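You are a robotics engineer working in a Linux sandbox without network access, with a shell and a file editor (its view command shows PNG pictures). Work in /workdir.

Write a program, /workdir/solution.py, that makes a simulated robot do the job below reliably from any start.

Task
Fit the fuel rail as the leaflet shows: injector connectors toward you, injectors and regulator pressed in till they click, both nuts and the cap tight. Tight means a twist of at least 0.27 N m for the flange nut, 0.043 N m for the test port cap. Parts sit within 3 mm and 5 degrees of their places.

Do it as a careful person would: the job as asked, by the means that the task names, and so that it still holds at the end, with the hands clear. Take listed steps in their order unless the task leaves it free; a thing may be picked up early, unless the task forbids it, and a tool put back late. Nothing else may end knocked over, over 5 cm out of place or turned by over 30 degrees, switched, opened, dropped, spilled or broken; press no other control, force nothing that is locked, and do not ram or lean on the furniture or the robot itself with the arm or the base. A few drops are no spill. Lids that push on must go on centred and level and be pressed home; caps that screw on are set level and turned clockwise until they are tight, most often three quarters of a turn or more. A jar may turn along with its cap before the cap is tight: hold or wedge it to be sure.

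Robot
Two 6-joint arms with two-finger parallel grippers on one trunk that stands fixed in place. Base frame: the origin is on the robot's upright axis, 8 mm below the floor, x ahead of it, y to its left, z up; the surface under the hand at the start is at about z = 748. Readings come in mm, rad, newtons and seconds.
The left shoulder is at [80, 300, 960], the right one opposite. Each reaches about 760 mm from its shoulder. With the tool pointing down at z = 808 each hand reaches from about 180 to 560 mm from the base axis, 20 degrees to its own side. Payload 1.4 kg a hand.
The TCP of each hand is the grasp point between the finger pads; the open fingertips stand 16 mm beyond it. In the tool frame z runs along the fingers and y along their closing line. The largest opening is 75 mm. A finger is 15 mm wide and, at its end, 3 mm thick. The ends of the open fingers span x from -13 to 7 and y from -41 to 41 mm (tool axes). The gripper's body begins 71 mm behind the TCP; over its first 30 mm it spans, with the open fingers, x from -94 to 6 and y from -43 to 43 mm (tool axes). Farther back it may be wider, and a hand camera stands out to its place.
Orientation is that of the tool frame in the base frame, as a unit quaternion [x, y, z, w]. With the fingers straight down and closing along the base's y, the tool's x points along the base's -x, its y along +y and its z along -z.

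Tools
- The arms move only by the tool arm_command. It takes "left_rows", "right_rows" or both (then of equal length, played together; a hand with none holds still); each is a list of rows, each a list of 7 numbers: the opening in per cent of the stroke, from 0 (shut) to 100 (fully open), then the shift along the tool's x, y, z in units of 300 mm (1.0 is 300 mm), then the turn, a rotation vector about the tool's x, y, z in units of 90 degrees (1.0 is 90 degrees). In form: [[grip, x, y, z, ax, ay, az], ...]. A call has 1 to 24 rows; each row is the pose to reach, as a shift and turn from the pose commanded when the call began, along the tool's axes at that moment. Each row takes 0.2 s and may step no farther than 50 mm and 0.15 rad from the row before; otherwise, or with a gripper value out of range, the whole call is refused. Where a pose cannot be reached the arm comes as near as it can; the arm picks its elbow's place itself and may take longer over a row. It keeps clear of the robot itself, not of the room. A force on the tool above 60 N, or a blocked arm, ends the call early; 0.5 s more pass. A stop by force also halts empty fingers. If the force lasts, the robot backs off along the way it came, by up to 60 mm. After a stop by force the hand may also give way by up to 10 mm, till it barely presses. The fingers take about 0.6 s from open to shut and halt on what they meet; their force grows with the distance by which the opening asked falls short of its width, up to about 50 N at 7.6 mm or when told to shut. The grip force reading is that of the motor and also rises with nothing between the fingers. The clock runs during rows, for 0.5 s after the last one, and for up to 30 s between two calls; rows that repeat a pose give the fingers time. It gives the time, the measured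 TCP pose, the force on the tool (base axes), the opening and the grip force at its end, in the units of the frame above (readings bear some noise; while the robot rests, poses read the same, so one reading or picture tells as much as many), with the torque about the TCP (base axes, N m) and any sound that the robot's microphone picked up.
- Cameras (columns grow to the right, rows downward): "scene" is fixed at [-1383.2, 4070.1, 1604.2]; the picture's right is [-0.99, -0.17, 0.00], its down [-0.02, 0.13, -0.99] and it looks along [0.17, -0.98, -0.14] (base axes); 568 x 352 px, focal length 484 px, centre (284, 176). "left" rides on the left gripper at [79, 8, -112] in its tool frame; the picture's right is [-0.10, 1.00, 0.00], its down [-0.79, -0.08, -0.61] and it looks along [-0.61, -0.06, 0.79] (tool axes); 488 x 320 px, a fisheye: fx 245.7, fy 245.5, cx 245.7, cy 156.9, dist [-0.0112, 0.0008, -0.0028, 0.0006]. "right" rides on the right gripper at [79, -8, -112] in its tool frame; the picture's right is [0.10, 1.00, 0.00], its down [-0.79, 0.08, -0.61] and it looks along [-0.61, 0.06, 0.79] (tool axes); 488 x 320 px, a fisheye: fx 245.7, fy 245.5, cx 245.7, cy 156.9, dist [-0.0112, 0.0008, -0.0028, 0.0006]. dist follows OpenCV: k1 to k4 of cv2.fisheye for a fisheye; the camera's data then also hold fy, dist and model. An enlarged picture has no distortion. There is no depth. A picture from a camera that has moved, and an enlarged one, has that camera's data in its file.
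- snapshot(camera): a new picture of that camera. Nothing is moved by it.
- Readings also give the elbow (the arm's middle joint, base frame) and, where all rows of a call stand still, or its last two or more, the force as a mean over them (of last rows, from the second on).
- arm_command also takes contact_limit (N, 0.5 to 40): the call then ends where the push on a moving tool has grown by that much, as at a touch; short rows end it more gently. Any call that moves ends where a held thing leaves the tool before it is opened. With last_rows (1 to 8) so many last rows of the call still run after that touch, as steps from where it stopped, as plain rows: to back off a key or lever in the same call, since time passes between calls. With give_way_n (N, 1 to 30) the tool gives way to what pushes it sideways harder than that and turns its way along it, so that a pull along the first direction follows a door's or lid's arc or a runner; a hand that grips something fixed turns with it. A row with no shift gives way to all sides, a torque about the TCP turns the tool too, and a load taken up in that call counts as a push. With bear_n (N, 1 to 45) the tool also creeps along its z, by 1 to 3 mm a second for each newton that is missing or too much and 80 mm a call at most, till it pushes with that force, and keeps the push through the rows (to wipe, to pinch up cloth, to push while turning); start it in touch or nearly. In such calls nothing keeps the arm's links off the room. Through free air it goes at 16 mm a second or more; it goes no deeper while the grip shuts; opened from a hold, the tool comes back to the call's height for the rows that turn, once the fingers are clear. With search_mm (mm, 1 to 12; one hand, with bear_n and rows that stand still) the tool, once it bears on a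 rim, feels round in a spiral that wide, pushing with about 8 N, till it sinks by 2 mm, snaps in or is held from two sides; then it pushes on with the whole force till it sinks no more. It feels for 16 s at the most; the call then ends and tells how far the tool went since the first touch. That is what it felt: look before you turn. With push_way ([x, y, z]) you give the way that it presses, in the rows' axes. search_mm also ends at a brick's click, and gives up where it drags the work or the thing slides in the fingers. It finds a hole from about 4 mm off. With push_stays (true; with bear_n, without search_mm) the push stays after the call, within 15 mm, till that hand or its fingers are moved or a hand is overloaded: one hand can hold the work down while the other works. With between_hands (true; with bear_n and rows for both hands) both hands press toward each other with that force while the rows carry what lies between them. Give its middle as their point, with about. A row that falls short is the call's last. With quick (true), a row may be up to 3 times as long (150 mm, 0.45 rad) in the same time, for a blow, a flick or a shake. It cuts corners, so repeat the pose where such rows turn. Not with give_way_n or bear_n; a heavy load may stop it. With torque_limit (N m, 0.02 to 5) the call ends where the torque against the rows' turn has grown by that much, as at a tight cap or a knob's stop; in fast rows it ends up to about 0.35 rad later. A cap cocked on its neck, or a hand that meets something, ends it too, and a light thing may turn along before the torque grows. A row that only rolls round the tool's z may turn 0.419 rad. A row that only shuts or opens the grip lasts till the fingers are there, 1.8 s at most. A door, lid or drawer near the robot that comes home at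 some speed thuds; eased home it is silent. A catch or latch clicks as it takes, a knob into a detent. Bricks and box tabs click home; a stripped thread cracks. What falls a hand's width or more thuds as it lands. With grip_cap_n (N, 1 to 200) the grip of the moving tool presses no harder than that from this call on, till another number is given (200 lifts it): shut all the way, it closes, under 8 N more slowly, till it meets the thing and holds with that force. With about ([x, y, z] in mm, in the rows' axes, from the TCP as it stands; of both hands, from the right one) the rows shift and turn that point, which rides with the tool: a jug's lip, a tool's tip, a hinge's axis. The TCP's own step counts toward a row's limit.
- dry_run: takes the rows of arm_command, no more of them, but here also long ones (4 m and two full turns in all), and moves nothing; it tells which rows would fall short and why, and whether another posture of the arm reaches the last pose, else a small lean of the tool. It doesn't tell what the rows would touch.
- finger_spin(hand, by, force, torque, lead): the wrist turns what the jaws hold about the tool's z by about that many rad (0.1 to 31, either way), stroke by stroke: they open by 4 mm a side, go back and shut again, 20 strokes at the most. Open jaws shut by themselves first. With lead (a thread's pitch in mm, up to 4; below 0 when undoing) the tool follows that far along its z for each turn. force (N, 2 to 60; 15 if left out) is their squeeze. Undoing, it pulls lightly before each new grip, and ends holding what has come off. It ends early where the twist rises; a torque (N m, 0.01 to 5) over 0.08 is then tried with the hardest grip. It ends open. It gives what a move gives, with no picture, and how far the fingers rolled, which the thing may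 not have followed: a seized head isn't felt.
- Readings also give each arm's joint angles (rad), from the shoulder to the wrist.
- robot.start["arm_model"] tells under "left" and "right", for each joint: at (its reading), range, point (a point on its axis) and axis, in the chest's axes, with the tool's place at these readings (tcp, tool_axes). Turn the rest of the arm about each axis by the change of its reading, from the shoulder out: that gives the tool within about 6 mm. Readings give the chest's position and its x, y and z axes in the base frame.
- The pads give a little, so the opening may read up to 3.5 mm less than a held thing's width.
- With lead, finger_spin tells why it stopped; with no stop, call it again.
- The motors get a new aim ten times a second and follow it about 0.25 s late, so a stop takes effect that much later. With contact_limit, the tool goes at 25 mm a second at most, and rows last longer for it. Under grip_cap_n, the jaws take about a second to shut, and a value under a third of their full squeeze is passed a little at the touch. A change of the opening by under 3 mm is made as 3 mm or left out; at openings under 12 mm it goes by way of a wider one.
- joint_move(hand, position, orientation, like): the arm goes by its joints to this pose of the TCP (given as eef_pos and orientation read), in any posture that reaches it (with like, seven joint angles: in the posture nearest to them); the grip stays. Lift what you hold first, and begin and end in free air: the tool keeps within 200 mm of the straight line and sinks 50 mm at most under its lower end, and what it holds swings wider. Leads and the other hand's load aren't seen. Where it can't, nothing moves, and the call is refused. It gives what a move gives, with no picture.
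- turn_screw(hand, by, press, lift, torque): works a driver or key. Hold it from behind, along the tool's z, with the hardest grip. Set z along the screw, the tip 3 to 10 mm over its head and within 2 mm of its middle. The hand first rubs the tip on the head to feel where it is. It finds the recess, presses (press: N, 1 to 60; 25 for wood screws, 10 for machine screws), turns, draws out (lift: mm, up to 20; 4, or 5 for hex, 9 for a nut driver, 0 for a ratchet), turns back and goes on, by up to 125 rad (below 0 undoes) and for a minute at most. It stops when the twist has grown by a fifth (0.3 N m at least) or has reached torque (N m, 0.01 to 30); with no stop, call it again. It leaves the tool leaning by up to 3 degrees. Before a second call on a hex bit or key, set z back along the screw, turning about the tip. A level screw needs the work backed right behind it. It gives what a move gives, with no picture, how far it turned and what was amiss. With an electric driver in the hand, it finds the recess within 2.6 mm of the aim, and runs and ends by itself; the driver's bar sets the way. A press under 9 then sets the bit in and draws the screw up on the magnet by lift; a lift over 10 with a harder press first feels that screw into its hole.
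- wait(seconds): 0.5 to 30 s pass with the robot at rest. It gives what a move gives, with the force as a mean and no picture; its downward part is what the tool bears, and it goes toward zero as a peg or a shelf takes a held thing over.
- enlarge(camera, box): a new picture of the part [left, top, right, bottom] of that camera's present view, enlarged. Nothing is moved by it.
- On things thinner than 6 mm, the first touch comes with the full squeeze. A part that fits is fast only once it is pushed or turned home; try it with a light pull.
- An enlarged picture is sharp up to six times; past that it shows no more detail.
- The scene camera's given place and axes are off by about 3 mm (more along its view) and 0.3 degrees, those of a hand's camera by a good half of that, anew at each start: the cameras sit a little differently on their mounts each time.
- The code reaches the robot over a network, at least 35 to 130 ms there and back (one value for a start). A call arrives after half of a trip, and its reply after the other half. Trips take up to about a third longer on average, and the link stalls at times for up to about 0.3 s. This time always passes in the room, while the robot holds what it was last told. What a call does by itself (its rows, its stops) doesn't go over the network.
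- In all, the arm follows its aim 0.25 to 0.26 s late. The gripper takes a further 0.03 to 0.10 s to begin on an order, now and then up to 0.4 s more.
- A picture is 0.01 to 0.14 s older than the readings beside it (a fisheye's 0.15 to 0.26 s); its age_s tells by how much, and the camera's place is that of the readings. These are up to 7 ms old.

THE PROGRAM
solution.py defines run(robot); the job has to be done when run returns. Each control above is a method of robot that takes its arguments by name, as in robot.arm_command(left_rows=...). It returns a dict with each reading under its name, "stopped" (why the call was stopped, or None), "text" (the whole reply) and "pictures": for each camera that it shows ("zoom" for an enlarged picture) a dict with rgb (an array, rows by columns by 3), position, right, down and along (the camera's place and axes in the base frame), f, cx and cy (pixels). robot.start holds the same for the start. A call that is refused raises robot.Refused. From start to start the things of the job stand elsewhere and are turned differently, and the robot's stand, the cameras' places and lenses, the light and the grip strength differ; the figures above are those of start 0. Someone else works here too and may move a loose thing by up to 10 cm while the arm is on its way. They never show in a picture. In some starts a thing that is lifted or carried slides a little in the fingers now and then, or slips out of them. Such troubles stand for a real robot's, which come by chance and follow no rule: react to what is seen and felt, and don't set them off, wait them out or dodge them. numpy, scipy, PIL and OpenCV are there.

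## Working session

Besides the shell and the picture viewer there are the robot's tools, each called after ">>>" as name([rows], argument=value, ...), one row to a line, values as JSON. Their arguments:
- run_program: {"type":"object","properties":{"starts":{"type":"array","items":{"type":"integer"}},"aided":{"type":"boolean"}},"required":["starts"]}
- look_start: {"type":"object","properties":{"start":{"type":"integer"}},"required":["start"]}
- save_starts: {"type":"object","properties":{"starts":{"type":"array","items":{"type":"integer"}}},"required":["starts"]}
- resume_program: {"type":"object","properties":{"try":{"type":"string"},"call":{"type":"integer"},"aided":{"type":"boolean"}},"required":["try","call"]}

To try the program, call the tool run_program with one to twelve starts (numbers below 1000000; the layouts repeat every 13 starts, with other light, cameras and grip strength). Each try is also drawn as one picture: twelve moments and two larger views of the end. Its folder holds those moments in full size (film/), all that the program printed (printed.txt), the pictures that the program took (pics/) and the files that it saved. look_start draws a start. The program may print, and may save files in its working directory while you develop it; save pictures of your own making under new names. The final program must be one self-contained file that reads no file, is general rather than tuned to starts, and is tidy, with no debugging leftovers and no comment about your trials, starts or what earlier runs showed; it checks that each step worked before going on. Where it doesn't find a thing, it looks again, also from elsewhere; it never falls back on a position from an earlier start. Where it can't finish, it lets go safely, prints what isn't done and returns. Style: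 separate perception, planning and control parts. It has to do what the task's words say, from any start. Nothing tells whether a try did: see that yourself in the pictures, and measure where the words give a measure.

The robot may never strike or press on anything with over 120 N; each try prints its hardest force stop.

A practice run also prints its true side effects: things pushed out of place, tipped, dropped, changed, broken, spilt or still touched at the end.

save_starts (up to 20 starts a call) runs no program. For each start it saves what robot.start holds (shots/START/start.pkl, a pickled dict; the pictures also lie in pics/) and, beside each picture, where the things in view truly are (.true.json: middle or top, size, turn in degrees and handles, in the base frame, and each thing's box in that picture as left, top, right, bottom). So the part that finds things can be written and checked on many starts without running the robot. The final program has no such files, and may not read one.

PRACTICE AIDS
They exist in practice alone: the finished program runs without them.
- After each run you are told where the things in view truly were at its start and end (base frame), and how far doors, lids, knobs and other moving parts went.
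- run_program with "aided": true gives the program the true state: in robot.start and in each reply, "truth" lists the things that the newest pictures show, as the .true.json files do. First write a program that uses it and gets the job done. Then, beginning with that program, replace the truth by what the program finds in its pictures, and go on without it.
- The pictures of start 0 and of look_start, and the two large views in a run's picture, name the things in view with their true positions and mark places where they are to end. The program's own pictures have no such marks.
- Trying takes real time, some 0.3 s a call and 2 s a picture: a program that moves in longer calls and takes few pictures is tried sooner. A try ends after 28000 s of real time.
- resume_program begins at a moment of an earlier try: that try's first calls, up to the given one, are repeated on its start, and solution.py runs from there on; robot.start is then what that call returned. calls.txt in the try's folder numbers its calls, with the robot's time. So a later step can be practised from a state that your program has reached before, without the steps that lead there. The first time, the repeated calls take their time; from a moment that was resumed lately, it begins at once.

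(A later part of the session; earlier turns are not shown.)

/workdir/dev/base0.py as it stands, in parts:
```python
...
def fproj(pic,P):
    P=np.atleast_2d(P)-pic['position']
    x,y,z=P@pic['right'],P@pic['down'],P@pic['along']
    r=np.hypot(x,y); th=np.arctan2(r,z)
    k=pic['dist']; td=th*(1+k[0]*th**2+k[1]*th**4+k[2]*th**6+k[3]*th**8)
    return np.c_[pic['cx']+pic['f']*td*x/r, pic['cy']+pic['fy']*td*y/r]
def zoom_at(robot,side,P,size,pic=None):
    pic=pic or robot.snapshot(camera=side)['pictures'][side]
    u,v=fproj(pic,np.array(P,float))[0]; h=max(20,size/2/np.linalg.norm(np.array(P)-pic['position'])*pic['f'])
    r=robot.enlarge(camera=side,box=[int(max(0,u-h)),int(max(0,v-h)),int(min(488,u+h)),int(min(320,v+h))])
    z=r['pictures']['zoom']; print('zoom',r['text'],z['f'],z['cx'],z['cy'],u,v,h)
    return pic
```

>>> run_program(starts=[4,5,6,7,8,9,10,11,12], aided=true)

```text
start 4: the program ran to its end; ended at 27 s after 38 calls; force stops 0; side effects: none; picture: runs/008_start4/film.png
truly, at the start (base frame, mm): injector seal middle [388.0, 308.0, 780.0], turned -90.0 degrees; injector seal middle [452.0, 308.0, 780.0], turned -90.0 degrees; injector seal middle [516.0, 309.0, 780.0], turned -90.0 degrees; injector seal middle [581.0, 309.0, 780.0], turned -90.0 degrees; fuel rail middle [409.0, -25.0, 770.0], turned -91.0 degrees; rail spacer middle [393.0, -276.0, 780.0], turned -90.0 degrees; rail spacer middle [457.0, -275.0, 780.0], turned -90.0 degrees; green injector middle [317.0, 205.0, 756.0], turned 159.0 degrees; green injector middle [670.0, 118.0, 759.0], turned 10.0 degrees; green injector middle [486.0, 405.0, 756.0], turned -40.0 degrees; flange nut middle [394.0, -344.0, 771.0], turned -90.0 degrees;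 flange nut middle [458.0, -343.0, 771.0], turned -90.0 degrees; pressure regulator middle [580.0, -206.0, 774.0], turned -41.0 degrees; test port cap middle [527.0, -343.0, 775.0], turned -90.0 degrees; rail parts block middle [489.0, -309.0, 760.0], turned -90.0 degrees; nut driver middle [462.0, -475.0, 823.0], turned -104.0 degrees
truly, at the end (base frame, mm): injector seal middle [388.0, 308.0, 780.0], turned -90.0 degrees; injector seal middle [452.0, 308.0, 780.0], turned -90.0 degrees; injector seal middle [516.0, 309.0, 780.0], turned -90.0 degrees; injector seal middle [581.0, 309.0, 780.0], turned -90.0 degrees; fuel rail middle [409.0, -25.0, 770.0], turned -91.0 degrees; rail spacer middle [393.0, -276.0, 780.0], turned -90.0 degrees; rail spacer middle [457.0, -275.0, 780.0], turned -90.0 degrees; green injector middle [317.0, 205.0, 756.0], turned 159.0 degrees; green injector middle [670.0, 118.0, 759.0], turned 10.0 degrees; green injector middle [486.0, 405.0, 756.0], turned -40.0 degrees; green injector middle [659.0, -16.0, 762.0], turned -4.0 degrees; flange nut middle [394.0, -344.0, 771.0], turned -90.0 degrees; flange nut middle [458.0, -343.0, 771.0], turned -90.0 degrees; pressure regulator middle [580.0, -206.0, 774.0], turned -41.0 degrees; test port cap middle [527.0, -343.0, 775.0], turned -90.0 degrees; nut driver middle [462.0, -475.0, 823.0], turned -104.0 degrees

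start 5: the program ran to its end; ended at 26 s after 38 calls; force stops 0; side effects: none; picture: runs/008_start5/film.png
truly, at the start (base frame, mm): injector seal middle [417.0, 251.0, 761.0], turned -79.0 degrees; injector seal middle [472.0, 262.0, 761.0], turned -79.0 degrees; injector seal middle [527.0, 272.0, 761.0], turned -79.0 degrees; injector seal middle [582.0, 283.0, 761.0], turned -79.0 degrees; fuel rail middle [459.0, -45.0, 753.0], turned 91.0 degrees; rail spacer middle [502.0, -302.0, 762.0], turned -92.0 degrees; rail spacer middle [558.0, -304.0, 762.0], turned -92.0 degrees; green injector middle [375.0, -55.0, 741.0], turned -60.0 degrees; green injector middle [699.0, 284.0, 741.0], turned -1.0 degrees; green injector middle [448.0, 344.0, 741.0], turned -49.0 degrees; flange nut middle [499.0, -361.0, 754.0], turned -92.0 degrees; flange nut middle [555.0, -364.0, 754.0], turned -92.0 degrees; pressure regulator middle [616.0, -257.0, 748.0], turned -105.0 degrees; test port cap middle [616.0, -366.0, 758.0], turned -92.0 degrees; nut driver middle [513.0, -484.0, 800.0], turned -79.0 degrees; nut driver stand middle [513.0, -484.0, 747.0], turned -79.0 degrees
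truly, at the end (base frame, mm): injector seal middle [417.0, 251.0, 761.0], turned -79.0 degrees; injector seal middle [472.0, 262.0, 761.0], turned -79.0 degrees; injector seal middle [527.0, 272.0, 761.0], turned -79.0 degrees; injector seal middle [582.0, 283.0, 761.0], turned -79.0 degrees; fuel rail middle [459.0, -45.0, 753.0], turned 91.0 degrees; rail spacer middle [502.0, -302.0, 762.0], turned -92.0 degrees; rail spacer middle [558.0, -304.0, 762.0], turned -92.0 degrees; green injector middle [375.0, -55.0, 741.0], turned -60.0 degrees; green injector middle [699.0, 284.0, 741.0], turned -1.0 degrees; green injector middle [448.0, 344.0, 741.0], turned -49.0 degrees; flange nut middle [499.0, -361.0, 754.0], turned -92.0 degrees; flange nut middle [555.0, -364.0, 754.0], turned -92.0 degrees; pressure regulator middle [616.0, -257.0, 748.0], turned -105.0 degrees; test port cap middle [616.0, -366.0, 758.0], turned -92.0 degrees; nut driver middle [513.0, -484.0, 800.0], turned -79.0 degrees; injector block middle [505.0, 235.0, 744.0], turned -79.0 degrees

start 6: the program ran to its end; ended at 26 s after 38 calls; force stops 0; side effects: none; picture: runs/008_start6/film.png
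truly, at the start (base frame, mm): injector seal middle [431.0, 266.0, 778.0], turned -93.0 degrees; injector seal middle [488.0, 263.0, 778.0], turned -93.0 degrees; injector seal middle [545.0, 259.0, 778.0], turned -93.0 degrees; fuel rail middle [352.0, -77.0, 769.0], turned -94.0 degrees; rail spacer middle [446.0, -305.0, 778.0], turned -100.0 degrees; rail spacer middle [502.0, -315.0, 778.0], turned -100.0 degrees; green injector middle [453.0, 45.0, 758.0], turned -149.0 degrees; green injector middle [513.0, 134.0, 757.0], turned -127.0 degrees; green injector middle [525.0, 344.0, 757.0], turned 71.0 degrees; flange nut middle [435.0, -365.0, 770.0], turned -100.0 degrees; flange nut middle [491.0, -375.0, 770.0], turned -100.0 degrees; pressure regulator middle [686.0, -133.0, 765.0], turned -23.0 degrees; test port cap middle [552.0, -385.0, 774.0], turned -100.0 degrees; injector block middle [514.0, 228.0, 760.0], turned -93.0 degrees; rail parts block middle [524.0, -350.0, 761.0], turned -100.0 degrees
truly, at the end (base frame, mm): injector seal middle [431.0, 266.0, 778.0], turned -93.0 degrees; injector seal middle [488.0, 263.0, 778.0], turned -93.0 degrees; injector seal middle [545.0, 259.0, 778.0], turned -93.0 degrees; injector seal middle [602.0, 256.0, 778.0], turned -93.0 degrees; fuel rail middle [352.0, -77.0, 769.0], turned -94.0 degrees; rail spacer middle [446.0, -305.0, 778.0], turned -100.0 degrees; rail spacer middle [502.0, -315.0, 778.0], turned -100.0 degrees; green injector middle [669.0, 187.0, 757.0], turned 91.0 degrees; green injector middle [453.0, 45.0, 758.0], turned -149.0 degrees; green injector middle [513.0, 134.0, 757.0], turned -127.0 degrees; green injector middle [525.0, 344.0, 757.0], turned 71.0 degrees; flange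 nut middle [435.0, -365.0, 770.0], turned -100.0 degrees; flange nut middle [491.0, -375.0, 770.0], turned -100.0 degrees; pressure regulator middle [699.0, -89.0, 765.0], turned -23.0 degrees; test port cap middle [552.0, -385.0, 774.0], turned -100.0 degrees; nut driver middle [466.0, -514.0, 817.0], turned -130.0 degrees

start 7: the program ran to its end; ended at 27 s after 38 calls; force stops 0; side effects: none; picture: runs/008_start7/film.png
truly, at the start (base frame, mm): injector seal middle [378.0, 291.0, 772.0], turned -85.0 degrees; injector seal middle [437.0, 296.0, 772.0], turned -85.0 degrees; injector seal middle [496.0, 302.0, 772.0], turned -85.0 degrees; injector seal middle [555.0, 307.0, 772.0], turned -85.0 degrees; fuel rail middle [414.0, -12.0, 763.0], turned -80.0 degrees; rail spacer middle [407.0, -294.0, 772.0], turned -82.0 degrees; rail spacer middle [466.0, -285.0, 772.0], turned -82.0 degrees; green injector middle [522.0, 186.0, 750.0], turned 94.0 degrees; green injector middle [661.0, 174.0, 750.0], turned -101.0 degrees; green injector middle [491.0, 364.0, 750.0], turned -150.0 degrees; green injector middle [381.0, 384.0, 750.0], turned 116.0 degrees; flange nut middle [416.0, -356.0, 764.0], turned -82.0 degrees; flange nut middle [475.0, -348.0, 764.0], turned -82.0 degrees; pressure regulator middle [685.0, -111.0, 758.0], turned 45.0 degrees; test port cap middle [538.0, -339.0, 768.0], turned -82.0 degrees; nut driver middle [548.0, -473.0, 812.0], turned -88.0 degrees
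truly, at the end (base frame, mm): injector seal middle [378.0, 291.0, 772.0], turned -85.0 degrees; injector seal middle [437.0, 296.0, 772.0], turned -85.0 degrees; injector seal middle [496.0, 302.0, 772.0], turned -85.0 degrees; injector seal middle [555.0, 307.0, 772.0], turned -85.0 degrees; fuel rail middle [414.0, -12.0, 763.0], turned -80.0 degrees; rail spacer middle [407.0, -294.0, 772.0], turned -82.0 degrees; rail spacer middle [466.0, -285.0, 772.0], turned -82.0 degrees; green injector middle [522.0, 186.0, 750.0], turned 94.0 degrees; green injector middle [661.0, 174.0, 750.0], turned -101.0 degrees; green injector middle [491.0, 364.0, 750.0], turned -150.0 degrees; green injector middle [381.0, 384.0, 750.0], turned 116.0 degrees; flange nut middle [416.0, -356.0, 764.0], turned -82.0 degrees; flange nut middle [475.0, -348.0, 764.0], turned -82.0 degrees; pressure regulator middle [685.0, -111.0, 758.0], turned 45.0 degrees; test port cap middle [538.0, -339.0, 768.0], turned -82.0 degrees; injector block middle [469.0, 265.0, 754.0], turned -85.0 degrees

start 8: the program ran to its end; ended at 24 s after 38 calls; force stops 0; side effects: none; picture: runs/008_start8/film.png
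truly, at the start (base frame, mm): injector seal middle [392.0, 172.0, 771.0], turned -92.0 degrees; injector seal middle [449.0, 171.0, 771.0], turned -92.0 degrees; injector seal middle [506.0, 169.0, 771.0], turned -92.0 degrees; injector seal middle [563.0, 168.0, 771.0], turned -92.0 degrees; fuel rail middle [374.0, -123.0, 762.0], turned -100.0 degrees; rail spacer middle [349.0, -365.0, 771.0], turned -93.0 degrees; rail spacer middle [406.0, -368.0, 771.0], turned -93.0 degrees; green injector middle [603.0, 47.0, 751.0], turned 68.0 degrees; green injector middle [434.0, 256.0, 750.0], turned 165.0 degrees; green injector middle [638.0, 229.0, 750.0], turned 110.0 degrees; flange nut middle [346.0, -426.0, 763.0], turned -93.0 degrees; flange nut middle [403.0, -428.0, 763.0], turned -93.0 degrees; pressure regulator middle [467.0, -374.0, 774.0], turned -93.0 degrees; test port cap middle [465.0, -431.0, 767.0], turned -93.0 degrees; rail parts block middle [433.0, -399.0, 754.0], turned -93.0 degrees; injector block middle [476.0, 137.0, 753.0], turned -92.0 degrees
truly, at the end (base frame, mm): injector seal middle [392.0, 172.0, 771.0], turned -92.0 degrees; injector seal middle [449.0, 171.0, 771.0], turned -92.0 degrees; injector seal middle [506.0, 169.0, 771.0], turned -92.0 degrees; injector seal middle [563.0, 168.0, 771.0], turned -92.0 degrees; fuel rail middle [374.0, -123.0, 762.0], turned -100.0 degrees; rail spacer middle [349.0, -365.0, 771.0], turned -93.0 degrees; rail spacer middle [406.0, -368.0, 771.0], turned -93.0 degrees; green injector middle [603.0, 47.0, 751.0], turned 68.0 degrees; green injector middle [434.0, 256.0, 750.0], turned 165.0 degrees; green injector middle [638.0, 229.0, 750.0], turned 110.0 degrees; flange nut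 middle [346.0, -426.0, 763.0], turned -93.0 degrees; flange nut middle [403.0, -428.0, 763.0], turned -93.0 degrees; pressure regulator middle [467.0, -374.0, 774.0], turned -93.0 degrees; rail parts block middle [433.0, -399.0, 754.0], turned -93.0 degrees; injector block middle [476.0, 137.0, 753.0], turned -92.0 degrees; nut driver stand middle [594.0, -583.0, 757.0], turned -79.0 degrees

start 9: the program ran to its end; ended at 25 s after 38 calls; force stops 0; side effects: none; picture: runs/008_start9/film.png
truly, at the start (base frame, mm): injector seal middle [334.0, 389.0, 765.0], turned -104.0 degrees; injector seal middle [389.0, 375.0, 765.0], turned -104.0 degrees; injector seal middle [444.0, 361.0, 765.0], turned -104.0 degrees; injector seal middle [499.0, 348.0, 765.0], turned -104.0 degrees; fuel rail middle [358.0, 47.0, 757.0], turned -83.0 degrees; rail spacer middle [445.0, -245.0, 766.0], turned -84.0 degrees; rail spacer middle [501.0, -240.0, 766.0], turned -84.0 degrees; green injector middle [289.0, 457.0, 744.0], turned -169.0 degrees; green injector middle [618.0, 209.0, 744.0], turned -28.0 degrees; green injector middle [481.0, 238.0, 745.0], turned 84.0 degrees; green injector middle [354.0, 498.0, 744.0], turned 124.0 degrees; flange nut middle [451.0, -305.0, 758.0], turned -84.0 degrees; flange nut middle [507.0, -300.0, 758.0], turned -84.0 degrees; pressure regulator middle [565.0, -168.0, 752.0], turned -54.0 degrees; test port cap middle [568.0, -294.0, 761.0], turned -84.0 degrees; nut driver middle [463.0, -421.0, 804.0], turned -109.0 degrees
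truly, at the end (base frame, mm): injector seal middle [334.0, 389.0, 765.0], turned -104.0 degrees; injector seal middle [389.0, 375.0, 765.0], turned -104.0 degrees; injector seal middle [444.0, 361.0, 765.0], turned -104.0 degrees; injector seal middle [499.0, 348.0, 765.0], turned -104.0 degrees; fuel rail middle [358.0, 47.0, 757.0], turned -83.0 degrees; rail spacer middle [445.0, -245.0, 766.0], turned -84.0 degrees; rail spacer middle [501.0, -240.0, 766.0], turned -84.0 degrees; green injector middle [289.0, 457.0, 744.0], turned -169.0 degrees; green injector middle [618.0, 209.0, 744.0], turned -28.0 degrees; green injector middle [481.0, 238.0, 745.0], turned 84.0 degrees; green injector middle [354.0, 498.0, 744.0], turned 124.0 degrees; flange nut middle [451.0, -305.0, 758.0], turned -84.0 degrees; flange nut middle [507.0, -300.0, 758.0], turned -84.0 degrees; pressure regulator middle [565.0, -168.0, 752.0], turned -54.0 degrees; test port cap middle [568.0, -294.0, 761.0], turned -84.0 degrees; nut driver middle [463.0, -421.0, 804.0], turned -109.0 degrees

start 10: the program ran to its end; ended at 30 s after 38 calls; force stops 0; side effects: none; picture: runs/008_start10/film.png
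truly, at the start (base frame, mm): injector seal middle [372.0, 353.0, 765.0], turned -92.0 degrees; injector seal middle [436.0, 351.0, 765.0], turned -92.0 degrees; injector seal middle [500.0, 350.0, 765.0], turned -92.0 degrees; injector seal middle [564.0, 348.0, 765.0], turned -92.0 degrees; fuel rail middle [378.0, -21.0, 756.0], turned -89.0 degrees; rail spacer middle [372.0, -288.0, 766.0], turned -85.0 degrees; rail spacer middle [436.0, -282.0, 766.0], turned -85.0 degrees; green injector middle [431.0, 68.0, 748.0], turned -176.0 degrees; green injector middle [649.0, 144.0, 744.0], turned 17.0 degrees; green injector middle [289.0, 254.0, 742.0], turned 150.0 degrees; green injector middle [490.0, 211.0, 742.0], turned 61.0 degrees; flange nut middle [379.0, -356.0, 757.0], turned -85.0 degrees; flange nut middle [442.0, -350.0, 757.0], turned -85.0 degrees; pressure regulator middle [444.0, -74.0, 759.0], turned 90.0 degrees; test port cap middle [512.0, -344.0, 761.0], turned -85.0 degrees; injector block middle [467.0, 313.0, 745.0], turned -92.0 degrees
truly, at the end (base frame, mm): injector seal middle [372.0, 353.0, 765.0], turned -92.0 degrees; injector seal middle [436.0, 351.0, 765.0], turned -92.0 degrees; injector seal middle [500.0, 350.0, 765.0], turned -92.0 degrees; injector seal middle [564.0, 348.0, 765.0], turned -92.0 degrees; fuel rail middle [378.0, -21.0, 756.0], turned -89.0 degrees; rail spacer middle [372.0, -288.0, 766.0], turned -85.0 degrees; rail spacer middle [436.0, -282.0, 766.0], turned -85.0 degrees; green injector middle [431.0, 68.0, 748.0], turned -176.0 degrees; green injector middle [649.0, 144.0, 744.0], turned 17.0 degrees; green injector middle [289.0, 254.0, 742.0], turned 150.0 degrees; green injector middle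 [490.0, 211.0, 742.0], turned 61.0 degrees; flange nut middle [379.0, -356.0, 757.0], turned -85.0 degrees; flange nut middle [442.0, -350.0, 757.0], turned -85.0 degrees; pressure regulator middle [444.0, -74.0, 759.0], turned 90.0 degrees; test port cap middle [512.0, -344.0, 761.0], turned -85.0 degrees; rail parts block middle [471.0, -313.0, 746.0], turned -85.0 degrees

start 11: the program ran to its end; ended at 26 s after 38 calls; force stops 0; side effects: none; picture: runs/008_start11/film.png
truly, at the start (base frame, mm): injector seal middle [364.0, 364.0, 773.0], turned -89.0 degrees; injector seal middle [422.0, 365.0, 773.0], turned -89.0 degrees; injector seal middle [480.0, 366.0, 773.0], turned -89.0 degrees; injector seal middle [539.0, 368.0, 773.0], turned -89.0 degrees; fuel rail middle [409.0, 11.0, 764.0], turned -73.0 degrees; rail spacer middle [444.0, -248.0, 774.0], turned -92.0 degrees; rail spacer middle [502.0, -251.0, 774.0], turned -92.0 degrees; green injector middle [472.0, 254.0, 752.0], turned 59.0 degrees; green injector middle [636.0, 365.0, 752.0], turned -137.0 degrees; green injector middle [649.0, 201.0, 756.0], turned 28.0 degrees; flange nut middle [441.0, -310.0, 765.0], turned -92.0 degrees; flange nut middle [499.0, -313.0, 765.0], turned -92.0 degrees; pressure regulator middle [596.0, -147.0, 768.0], turned 142.0 degrees; test port cap middle [562.0, -315.0, 769.0], turned -92.0 degrees; injector block middle [452.0, 332.0, 755.0], turned -89.0 degrees; nut driver middle [622.0, -448.0, 813.0], turned -58.0 degrees
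truly, at the end (base frame, mm): injector seal middle [364.0, 364.0, 773.0], turned -89.0 degrees; injector seal middle [422.0, 365.0, 773.0], turned -89.0 degrees; injector seal middle [480.0, 366.0, 773.0], turned -89.0 degrees; injector seal middle [539.0, 368.0, 773.0], turned -89.0 degrees; fuel rail middle [409.0, 11.0, 764.0], turned -73.0 degrees; rail spacer middle [444.0, -248.0, 774.0], turned -92.0 degrees; rail spacer middle [502.0, -251.0, 774.0], turned -92.0 degrees; green injector middle [472.0, 254.0, 752.0], turned 59.0 degrees; green injector middle [636.0, 365.0, 752.0], turned -137.0 degrees; green injector middle [579.0, 186.0, 760.0], turned -85.0 degrees; green injector middle [649.0, 201.0, 756.0], turned 28.0 degrees; flange nut middle [441.0, -310.0, 765.0], turned -92.0 degrees; flange nut middle [499.0, -313.0, 765.0], turned -92.0 degrees; pressure regulator middle [596.0, -147.0, 768.0], turned 142.0 degrees; test port cap middle [562.0, -315.0, 769.0], turned -92.0 degrees; injector block middle [452.0, 332.0, 755.0], turned -89.0 degrees

start 12: the program ran to its end; ended at 26 s after 38 calls; force stops 0; side effects: none; picture: runs/008_start12/film.png
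truly, at the start (base frame, mm): injector seal middle [374.0, 297.0, 768.0], turned -85.0 degrees; injector seal middle [436.0, 303.0, 768.0], turned -85.0 degrees; injector seal middle [499.0, 309.0, 768.0], turned -85.0 degrees; injector seal middle [561.0, 314.0, 768.0], turned -85.0 degrees; fuel rail middle [405.0, -17.0, 759.0], turned -85.0 degrees; rail spacer middle [424.0, -285.0, 769.0], turned -85.0 degrees; rail spacer middle [487.0, -279.0, 769.0], turned -85.0 degrees; green injector middle [315.0, 30.0, 745.0], turned 161.0 degrees; green injector middle [623.0, 377.0, 745.0], turned -113.0 degrees; green injector middle [505.0, 365.0, 745.0], turned -91.0 degrees; green injector middle [427.0, 400.0, 745.0], turned -23.0 degrees; flange nut middle [430.0, -352.0, 760.0], turned -85.0 degrees; flange nut middle [493.0, -346.0, 760.0], turned -85.0 degrees; pressure regulator middle [599.0, -193.0, 762.0], turned -109.0 degrees; test port cap middle [561.0, -340.0, 764.0], turned -85.0 degrees; injector block middle [471.0, 269.0, 749.0], turned -85.0 degrees
truly, at the end (base frame, mm): injector seal middle [374.0, 297.0, 768.0], turned -85.0 degrees; injector seal middle [436.0, 303.0, 768.0], turned -85.0 degrees; injector seal middle [499.0, 309.0, 768.0], turned -85.0 degrees; injector seal middle [561.0, 314.0, 768.0], turned -85.0 degrees; fuel rail middle [405.0, -17.0, 759.0], turned -85.0 degrees; rail spacer middle [424.0, -285.0, 769.0], turned -85.0 degrees; rail spacer middle [487.0, -279.0, 769.0], turned -85.0 degrees; green injector middle [315.0, 30.0, 745.0], turned 161.0 degrees; green injector middle [623.0, 377.0, 745.0], turned -113.0 degrees; green injector middle [505.0, 365.0, 745.0], turned -91.0 degrees; green injector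 middle [427.0, 400.0, 745.0], turned -23.0 degrees; flange nut middle [430.0, -352.0, 760.0], turned -85.0 degrees; flange nut middle [493.0, -346.0, 760.0], turned -85.0 degrees; pressure regulator middle [599.0, -193.0, 762.0], turned -109.0 degrees; test port cap middle [561.0, -340.0, 764.0], turned -85.0 degrees; nut driver middle [520.0, -462.0, 811.0], turned -105.0 degrees
```

```bash
cd /workdir; cat > dev/ortho.py <<'EOF'
import pickle,glob,sys,cv2,numpy as np
sys.path.insert(0,'/workdir/dev')
from base0 import fproj
def loadlog(d): return pickle.load(open(glob.glob(d+'/**/log.pkl',recursive=True)[0],'rb'))
def proj(pic,P):
    if 'dist' in pic: return fproj(pic,P)
    P=P-pic['position']; z=P@pic['along']
    return np.c_[pic['cx']+pic['f']*(P@pic['right'])/z,pic['cy']+pic['f']*(P@pic['down'])/z]
if __name__=='__main__':
  ims=[]
  for s in range(13):
    log=loadlog(glob.glob(f'/workdir/runs/00[78]_start{s}')[0])
    zt=[t for e in log for t in e.get('truth',[]) if t['name']=='fuel rail'][0]['foot_top_z'][0]
    res=1.35
    X,Y=np.meshgrid(np.arange(780,220,-res),np.arange(560,-600,-res),indexing='ij'); P=np.c_[X.ravel(),Y.ravel(),np.full(X.size,zt+20.)]
    best=np.full(X.size,-1.); out=np.zeros((X.size,3),np.uint8)
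    for e in log[1:]:
        for c,p in e['pictures'].items():
            uv=proj(p,P).astype(np.float32); h,w=p['rgb'].shape[:2]
            ok=(uv[:,0]>3)&(uv[:,0]<w-3)&(uv[:,1]>3)&(uv[:,1]<h-3)
            d=P-p['position']; n=np.linalg.norm(d,axis=1)
            ok&=(d@p['down']/(d@p['along'])<-.03)&(d@p['along']/n>.55)
            sc=(-d[:,2]/n)**3*(2 if c=='zoom' else 1)*ok-(~ok)
            im=cv2.remap(p['rgb'],uv[:,0].reshape(X.shape),uv[:,1].reshape(X.shape),cv2.INTER_LINEAR).reshape(-1,3)
            m=sc>best; out[m]=im[m]; best[m]=sc[m]
    out=out.reshape(*X.shape,3)[...,::-1].copy()
    for sy in (300,-300): cv2.circle(out,(int((560-sy)/res),int((780-60)/res)),int(500/res),(255,255,255),1)
    cv2.putText(out,str(s),(5,25),0,1,(0,255,255),2); ims.append(out)
  ims.append(ims[0]*0)
  cv2.imwrite('/workdir/pics/o1.png',np.vstack([np.hstack(ims[i:i+2]) for i in (0,2,4)]))
  cv2.imwrite('/workdir/pics/o2.png',np.vstack([np.hstack(ims[i:i+2]) for i in (6,8,10,12)]))
EOF
python3 dev/ortho.py
```

```text
(no output)
```

View /workdir/pics/o1.png

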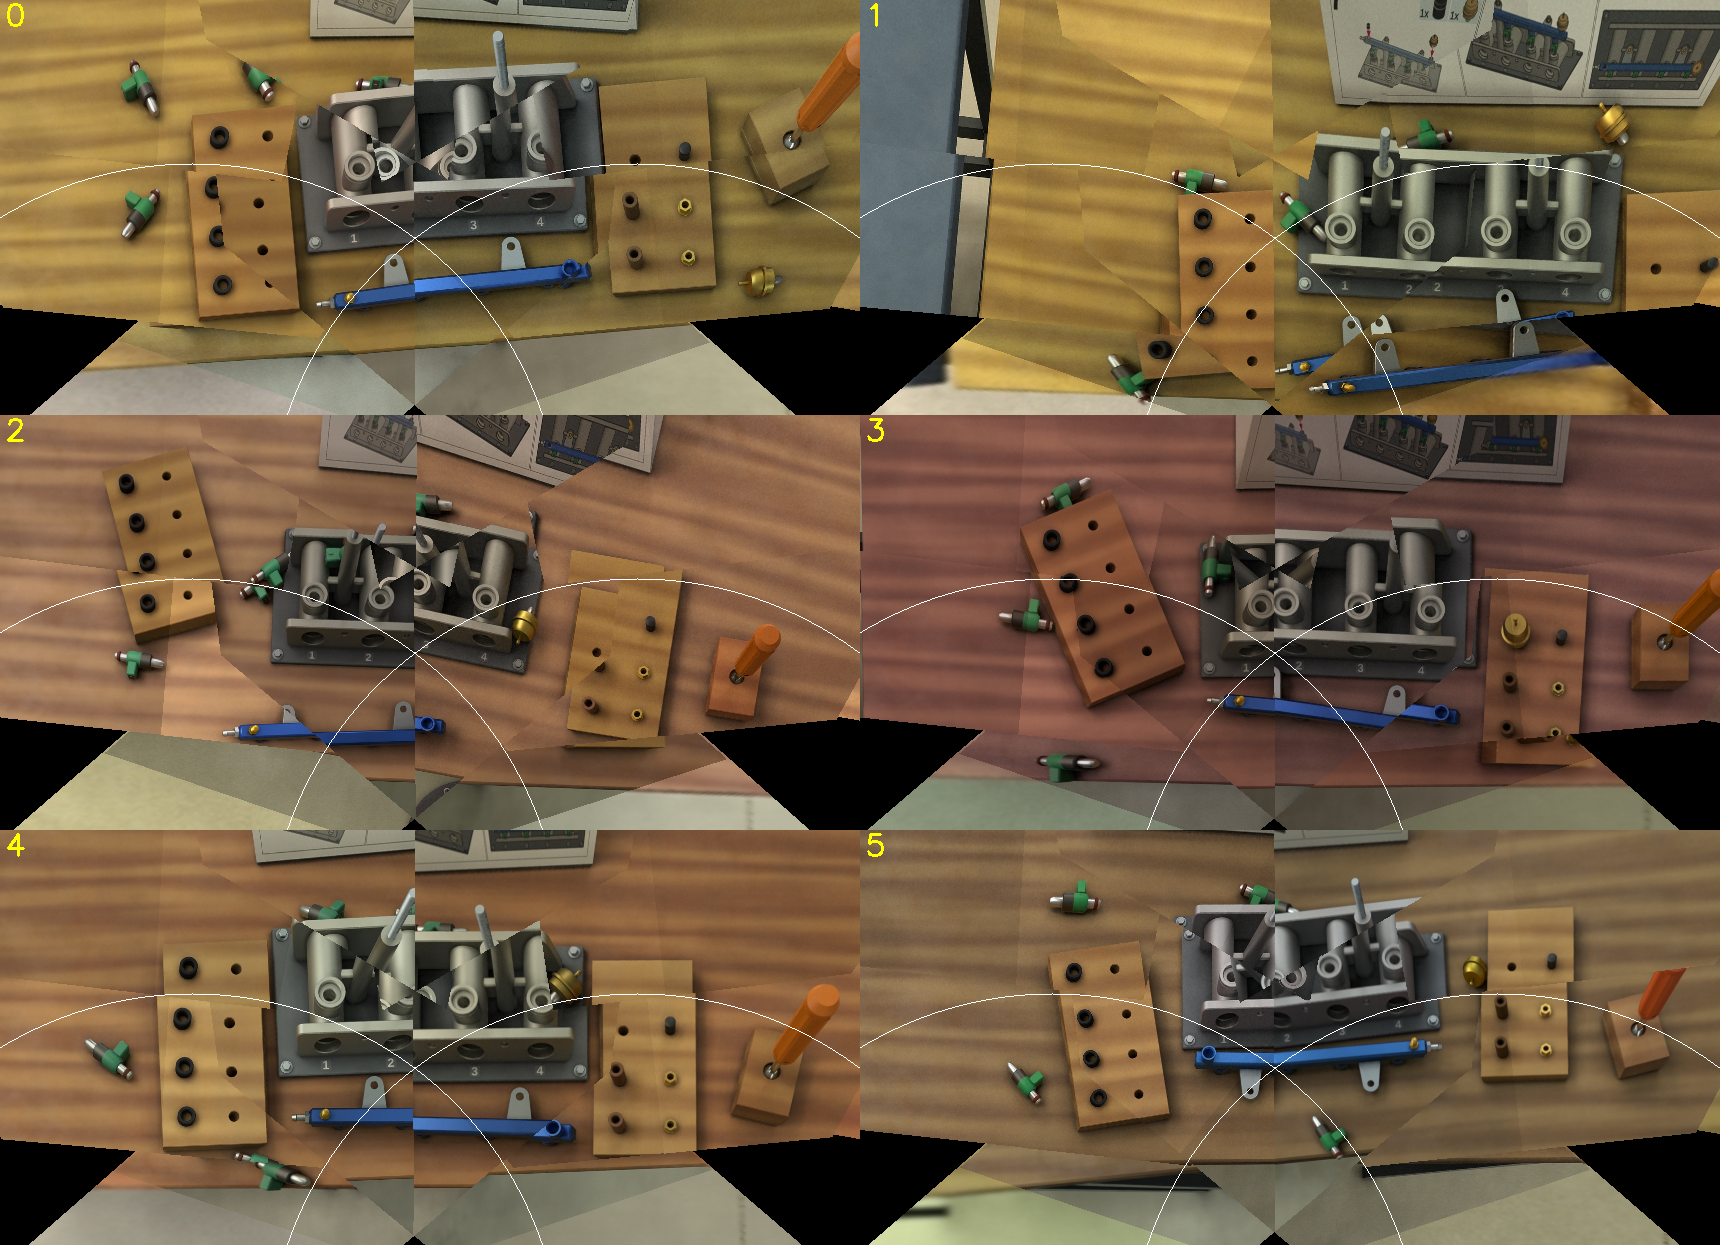

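View /workdir/pics/o2.png

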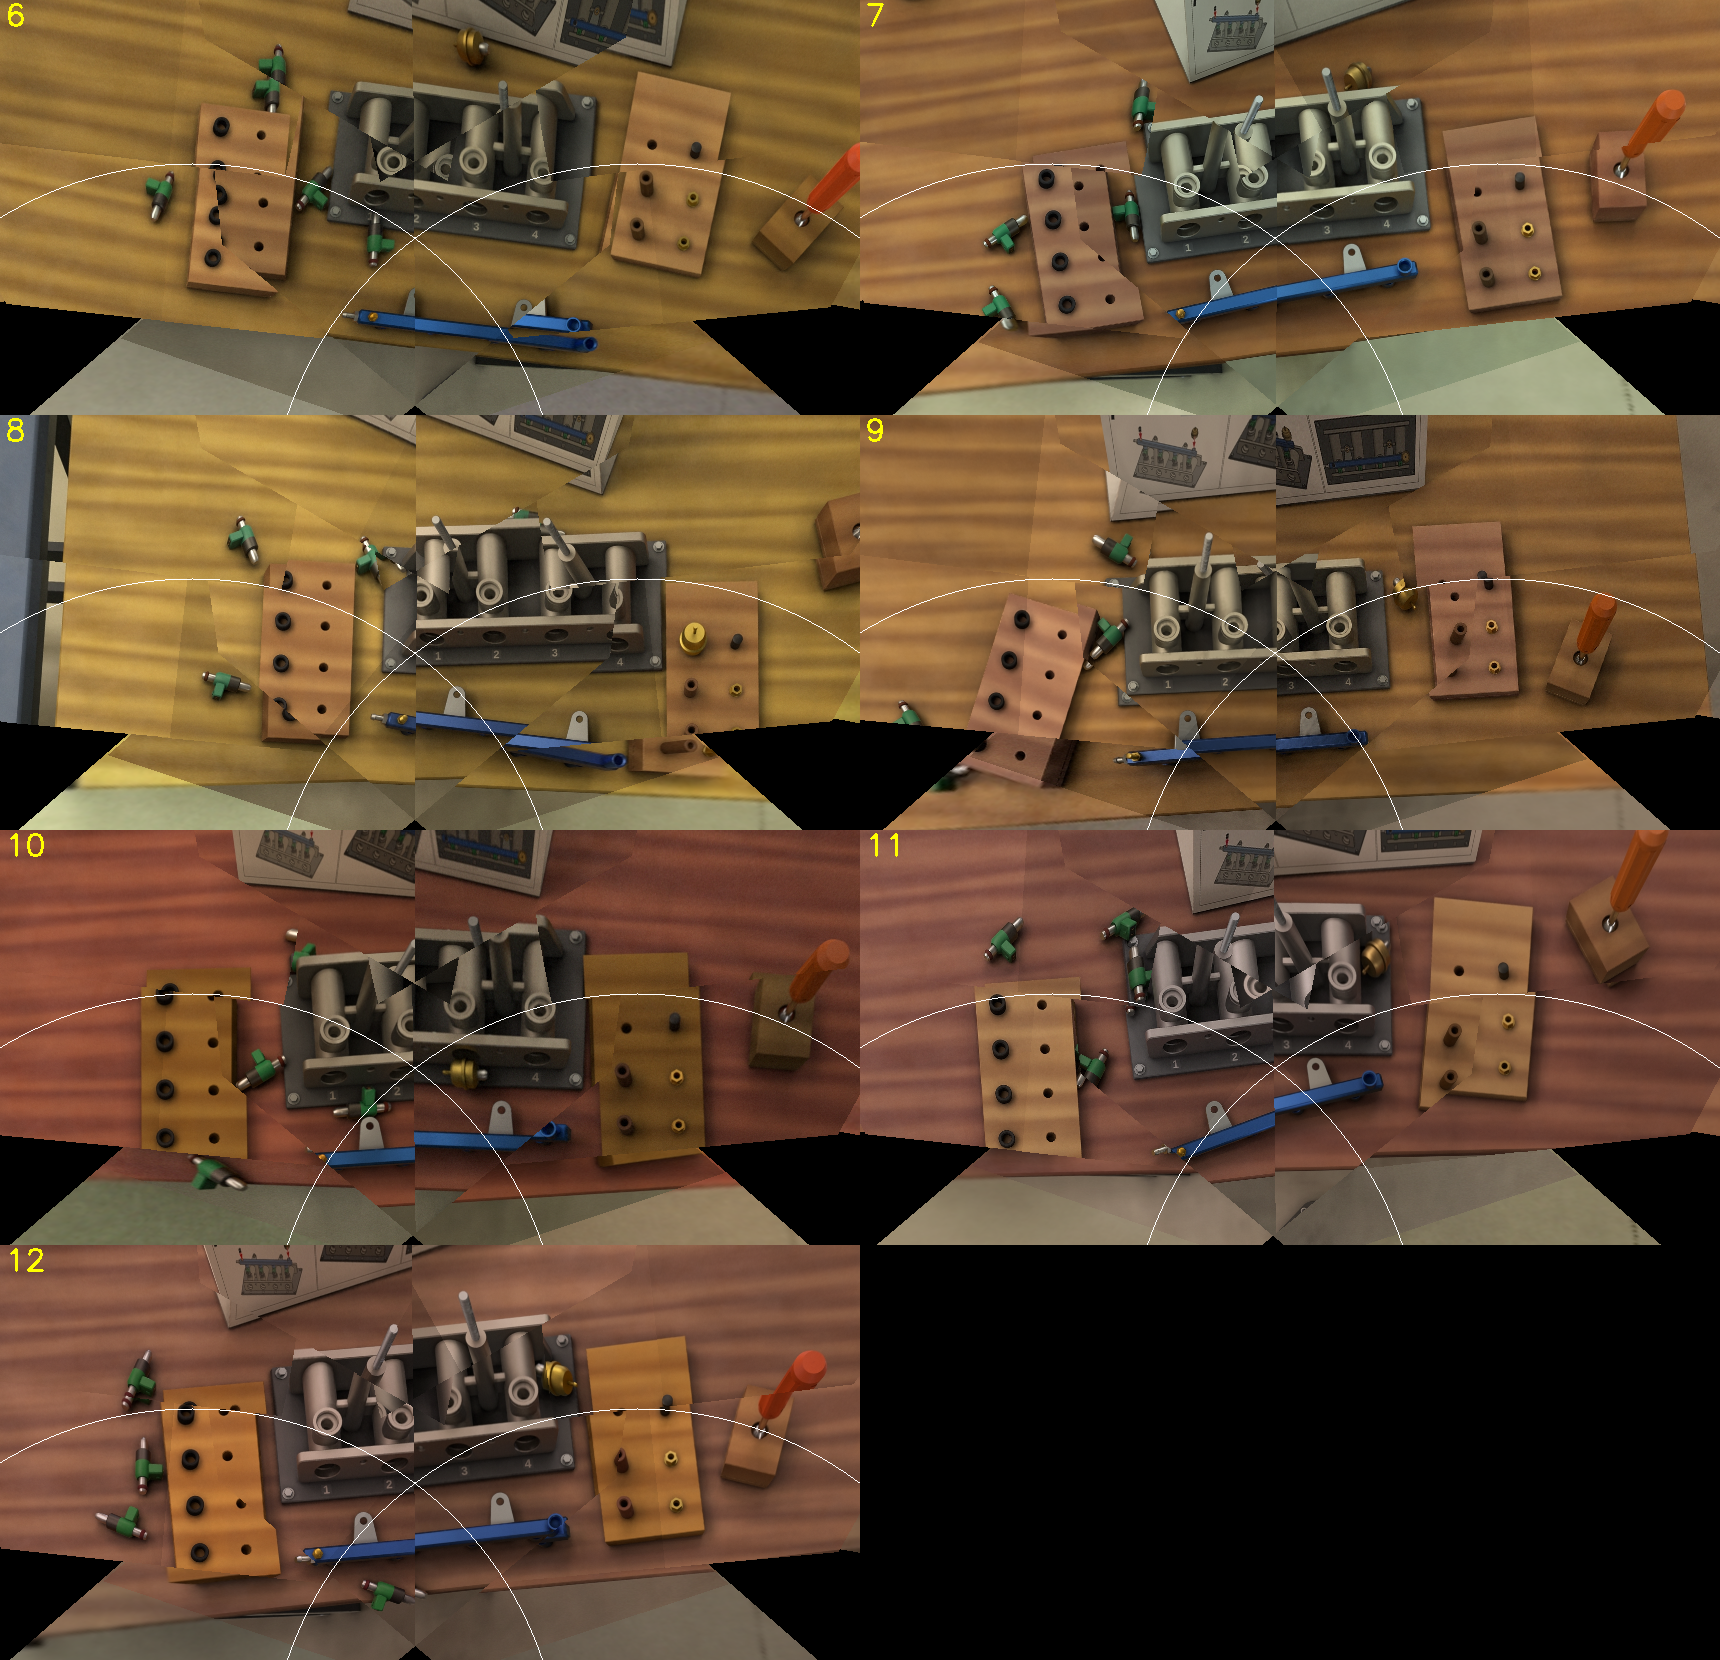

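```bash
cd /workdir
cat > dev/kin.py <<'EOF'
import numpy as np
from scipy.spatial.transform import Rotation as Rot
def rot(axis,a):
    a=np.asarray(a,float); c,s=np.cos(a),np.sin(a); R=np.zeros(a.shape+(3,3)); i,j=(axis+1)%3,(axis+2)%3
    R[...,axis,axis]=1; R[...,i,i]=c; R[...,j,j]=c; R[...,i,j]=-s; R[...,j,i]=s
    return R
def mv(R,v): return np.einsum('...ij,...j->...i',R,v)
def tr(R): return np.swapaxes(R,-1,-2)
R0=np.array([[0,0,1.],[0,1,0],[-1,0,0]])
class Kin:
    L1,L2,L3,TOOL=264.,np.array([245.,0,60.]),74.,np.array([44.,0,166.3])
    def __init__(s,side):
        s.sg=1 if side=='left' else -1; s.base=np.array([60.,300*s.sg,960.])
        s.lim=np.array([[-2.58,2.58],[-1.536,2.059],[-1.536,1.484],[-1.536,1.536],[-1.536,1.536],[-2.059,2.059]])
    def canon(s,q):
        q=np.asarray(q); return np.stack([-s.sg*q[...,0],q[...,1],q[...,3]-np.pi/2,q[...,4],s.sg*(q[...,5]-np.pi/2),-s.sg*q[...,6]],-1)
    def chain(s,a):
        a=np.asarray(a,float); Z=rot(2,a[...,0]); A=Z@rot(1,a[...,1]); B=A@rot(1,a[...,2]); C=B@rot(1,a[...,3]); D=C@rot(2,a[...,4]); R=D@rot(0,a[...,5])@R0
        p0=s.base+0*Z[...,0]; p1=p0+20*Z[...,0]; p2=p1+s.L1*A[...,2]; p3=p2+B@s.L2; p4=p3+s.L3*C[...,0]
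        return p4+R@s.TOOL,R,np.stack([p0,p1,p2,p3,p4,p4],-2),np.stack([Z[...,2],Z[...,1],Z[...,1],Z[...,1],C[...,2],D[...,0]],-2)
    def fk(s,a): return s.chain(a)[:2]
    def jac(s,a):
        p,R,P,A=s.chain(a); return tr(np.concatenate([np.cross(A,p[...,None,:]-P),A],-1))
    def ik(s,p,R):
        W=p-R@s.TOOL-s.base; a0=np.arctan2(W[...,1],W[...,0]); M=tr(rot(2,a0))@R@R0.T
        a4=np.arcsin(np.clip(M[...,1,0],-1,1)); ph=np.arctan2(-M[...,2,0],M[...,0,0]); ph=np.where(ph<-1.5,ph+2*np.pi,ph); a5=np.arctan2(-M[...,1,2],M[...,1,1])
        x=np.hypot(W[...,0],W[...,1])-20-s.L3*np.cos(ph); z=W[...,2]+s.L3*np.sin(ph); d=np.hypot(x,z); l2=np.linalg.norm(s.L2)
        c=(d*d-s.L1**2-l2*l2)/(2*s.L1*l2); e=np.arccos(np.clip(c,-1,1))
        a1=np.arctan2(x,z)-np.arctan2(l2*np.sin(e),s.L1+l2*np.cos(e)); a2=e-np.arctan2(s.L2[0],s.L2[2])
        a=np.stack([a0,a1,a2,ph-a1-a2,a4,a5],-1)
        m=np.minimum(a-s.lim[:,0],s.lim[:,1]-a).min(-1)
        return a,np.minimum(m,np.where(c<1,e-.3,-.3-(c-1)))
EOF
cat > dev/arm1.py <<'EOF'
import pickle
LOG=[]
_p=print
def print(*a,**k):
    with open('dbg.txt','a') as f: _p(*a,**k,file=f)
DOWN = np.array([[-1.,0,0],[0,1,0],[0,0,-1]])
CAM={'left':(np.array([79,8,-112.]),np.array([[-0.10,1,0],[-.79,-.08,-.61],[-.61,-.06,.79]]).T),'right':(np.array([79,-8,-112.]),np.array([[0.10,1,0],[-.79,.08,-.61],[-.61,.06,.79]]).T)}
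CAM={k:(v[0],Rot.from_matrix(v[1]).as_matrix()) for k,v in CAM.items()}
class Arm:
    def __init__(s, robot, side):
        s.r=robot; s.side=side; s.last=robot.start; s.k=Kin(side); s.p,s.R=s.meas(); s.g=100
    def meas(s):
        return np.array(s.last[s.side+'_eef_pos'],float), Rot.from_quat(s.last[s.side+'_orientation']).as_matrix()
    def send(s,P,R,g,**kw):
        rows=[[float(x) for x in (g,*(s.R.T@(p-s.p)/300),*(Rot.from_matrix(s.R.T@r).as_rotvec()/(np.pi/2)))] for p,r in zip(P,R)]
        s.last=s.r.arm_command(**{s.side+'_rows':rows},**kw); s.p,s.R,s.g=P[-1],R[-1],g
        if s.last['stopped'] or 'out of reach' in s.last['text']:
            print('STOPPED',s.last['text']); s.p,s.R=s.meas()
        LOG.append(dict(kind='move',side=s.side,cmd=(s.p,s.R),**{k:v for k,v in s.last.items() if k not in('pictures',)}))
    def move(s,p,R,g=None,hold=2,**kw):
        g=s.g if g is None else g
        a,_=s.k.ik(s.p,s.R); b,m=s.k.ik(np.array(p,float),R)
        if m<0: print('unreachable',p); return False
        n=1
        while True:
            P,Rs=s.k.fk(a+(b-a)*np.linspace(0,1,n+1)[:,None])
            if np.linalg.norm(np.diff(P,axis=0),axis=1).max()<40 and Rot.from_matrix(tr(Rs[:-1])@Rs[1:]).magnitude().max()<.13: break
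            n+=1
        P=list(P[1:])+[P[-1]]*hold; Rs=list(Rs[1:])+[Rs[-1]]*hold
        for i in range(0,len(P),20): s.send(P[i:i+20],Rs[i:i+20],g,**kw)
        return True
    def shot(s,box=None,**tags):
        r=s.r.snapshot(camera=s.side) if box is None else s.r.enlarge(camera=s.side,box=[int(round(x)) for x in box])
        LOG.append(dict(kind='pic',side=s.side,pic=list(r['pictures'].values())[0],truth=r.get('truth'),state={k:v for k,v in s.last.items() if k not in('pictures','truth')},**tags))
        return LOG[-1]['pic']
def look_pose(side,T,az,el,dist,roll=0,off=-.3):
    az,el,roll=np.radians([az,el,roll]); d=np.array([np.cos(el)*np.cos(az),np.cos(el)*np.sin(az),-np.sin(el)])
    right=np.array([-np.sin(az),np.cos(az),0]); Rc=np.stack([right,np.cross(d,right),d],1)@rot(2,roll)@rot(0,off)
    R=Rc@CAM[side][1].T; return np.array(T)-d*dist-R@CAM[side][0],R
def fproj(pic,P):
    P=np.atleast_2d(P)-pic['position']
    x,y,z=P@pic['right'],P@pic['down'],P@pic['along']
    r=np.hypot(x,y); th=np.arctan2(r,z)
    k=pic['dist']; td=th*(1+k[0]*th**2+k[1]*th**4+k[2]*th**6+k[3]*th**8)
    return np.c_[pic['cx']+pic['f']*td*x/r, pic['cy']+pic['fy']*td*y/r]
def box_at(pic,P,size):
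    u,v=fproj(pic,np.array(P,float))[0]; h=min(150,max(20,size/2/np.linalg.norm(np.array(P)-pic['position'])*pic['f']))
    u=np.clip(u,h,488-h); v=np.clip(v,h,320-h); return [u-h,v-h,u+h,v+h]
EOF
cat > dev/collect1.py <<'EOF'
def run(robot):
    rng=np.random.default_rng(1)
    L=Arm(robot,'left'); R=Arm(robot,'right')
    for A in (L,R): A.move([330,330*A.k.sg,1000],DOWN)
    for A in (L,R):
        sg=A.k.sg; poses=[]
        while len(poses)<34:
            T=[rng.uniform(520,620),rng.uniform(-150,90),800]; dist=rng.uniform(230,420)
            p,Rm=look_pose(A.side,T,rng.uniform(-150,150),rng.uniform(35,85),dist,rng.uniform(-25,25),rng.uniform(-.33,-.2))
            a,m=A.k.ik(p,Rm); cam=p+Rm@CAM[A.side][0]
            if m>.08 and p[2]>965 and cam[2]>990 and p[1]*sg>-120 and max(p[0],cam[0])<720 and abs(a[4])<1.1 and p[0]>300: poses.append((a,p,Rm,T))
        cur=A.k.ik(A.p,A.R)[0]
        while poses:
            i=int(np.argmin([np.abs(x[0]-cur).sum() for x in poses])); b,p,Rm,T=poses.pop(i)
            if A.k.fk(cur+(b-cur)*np.linspace(0,1,9)[:,None])[0][:,2].min()<955: continue
            cur=b; A.move(p,Rm)
            pic=A.shot()
            A.shot(box_at(pic,T,280))
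            A.shot(box_at(pic,np.array(T)+[0,0,10],130))
        A.move([330,330*sg,1000],DOWN)
    pickle.dump(LOG,open('log.pkl','wb'))
EOF
python3 - <<'EOF'
import sys,pickle; sys.path.insert(0,'dev')
from kin import *
for s in (0,1,2,9):
  d=pickle.load(open(f'shots/{s}/start.pkl','rb'))
  for side in('left','right'):
    k=Kin(side); a=k.canon(d[side+'_joint angles']); p,R=k.fk(a); Rm=Rot.from_quat(d[side+'_orientation']).as_matrix()
    print(np.round(p-d[side+'_eef_pos'],1),np.round(np.degrees(Rot.from_matrix(R@Rm.T).as_rotvec()),2),np.round(k.ik(p,R)[0]-a,4))
EOF
cat dev/kin.py dev/arm1.py dev/collect1.py > solution.py
```

```text
[0.2 0.3 0.5] [ 0.07 -0.15  0.06] [ 0.  0.  0. -0. -0.  0.]
[0.1 0.  0.1] [-0.07  0.03 -0.  ] [-0. -0.  0. -0.  0. -0.]
[ 0.4 -0.2 -0.3] [-0.04  0.08 -0.  ] [-0.  0. -0.  0.  0. -0.]
[-0.1  0.  -0.2] [-0.05 -0.07  0.06] [-0. -0.  0.  0.  0. -0.]
[-0.2  0.4 -0.1] [ 0.14 -0.06  0.06] [ 0.  0. -0.  0.  0.  0.]
[ 0.1 -0.3 -0.2] [-0.03 -0.    0.06] [-0.  0.  0.  0.  0. -0.]
[ 0.1  0.2 -0.1] [ 0.18  0.07 -0.06] [-0. -0.  0. -0. -0. -0.]
[-0.2 -0.  -0.4] [ 0.06  0.04 -0.06] [ 0. -0.  0. -0.  0.  0.]
```

>>> run_program(starts=[0], aided=true)

```text
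start 0: the program ran to its end; ended at 144 s after 277 calls; force stops 0; side effects: none; picture: runs/009_start0/film.png
truly, at the start (base frame, mm): injector seal middle [384.0, 270.0, 783.0], turned -88.0 degrees; injector seal middle [448.0, 273.0, 783.0], turned -88.0 degrees; injector seal middle [512.0, 275.0, 783.0], turned -88.0 degrees; injector seal middle [576.0, 277.0, 783.0], turned -88.0 degrees; fuel rail middle [411.0, -49.0, 773.0], turned -85.0 degrees; rail spacer middle [414.0, -302.0, 783.0], turned -87.0 degrees; rail spacer middle [478.0, -300.0, 783.0], turned -87.0 degrees; green injector middle [504.0, 381.0, 759.0], turned 49.0 degrees; green injector middle [665.0, 383.0, 759.0], turned 112.0 degrees; green injector middle [682.0, 211.0, 759.0], turned -63.0 degrees; flange nut middle [417.0, -371.0, 774.0], turned -87.0 degrees; flange nut middle [481.0, -368.0, 774.0], turned -87.0 degrees; pressure regulator middle [384.0, -466.0, 768.0], turned 94.0 degrees; test port cap middle [550.0, -365.0, 778.0], turned -87.0 degrees; injector block middle [482.0, 236.0, 763.0], turned -88.0 degrees; rail parts block middle [511.0, -332.0, 763.0], turned -87.0 degrees
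truly, at the end (base frame, mm): injector seal middle [384.0, 270.0, 783.0], turned -88.0 degrees; injector seal middle [448.0, 273.0, 783.0], turned -88.0 degrees; injector seal middle [512.0, 275.0, 783.0], turned -88.0 degrees; injector seal middle [576.0, 277.0, 783.0], turned -88.0 degrees; fuel rail middle [411.0, -49.0, 773.0], turned -85.0 degrees; rail spacer middle [414.0, -302.0, 783.0], turned -87.0 degrees; rail spacer middle [478.0, -300.0, 783.0], turned -87.0 degrees; green injector middle [504.0, 381.0, 759.0], turned 49.0 degrees; green injector middle [665.0, 383.0, 759.0], turned 112.0 degrees; green injector middle [682.0, 211.0, 759.0], turned -63.0 degrees; flange nut middle [417.0, -371.0, 774.0], turned -87.0 degrees; flange nut middle [481.0, -368.0, 774.0], turned -87.0 degrees; pressure regulator middle [384.0, -466.0, 768.0], turned 94.0 degrees; test port cap middle [550.0, -365.0, 778.0], turned -87.0 degrees; injector block middle [482.0, 236.0, 763.0], turned -88.0 degrees; rail parts block middle [511.0, -332.0, 763.0], turned -87.0 degrees
```

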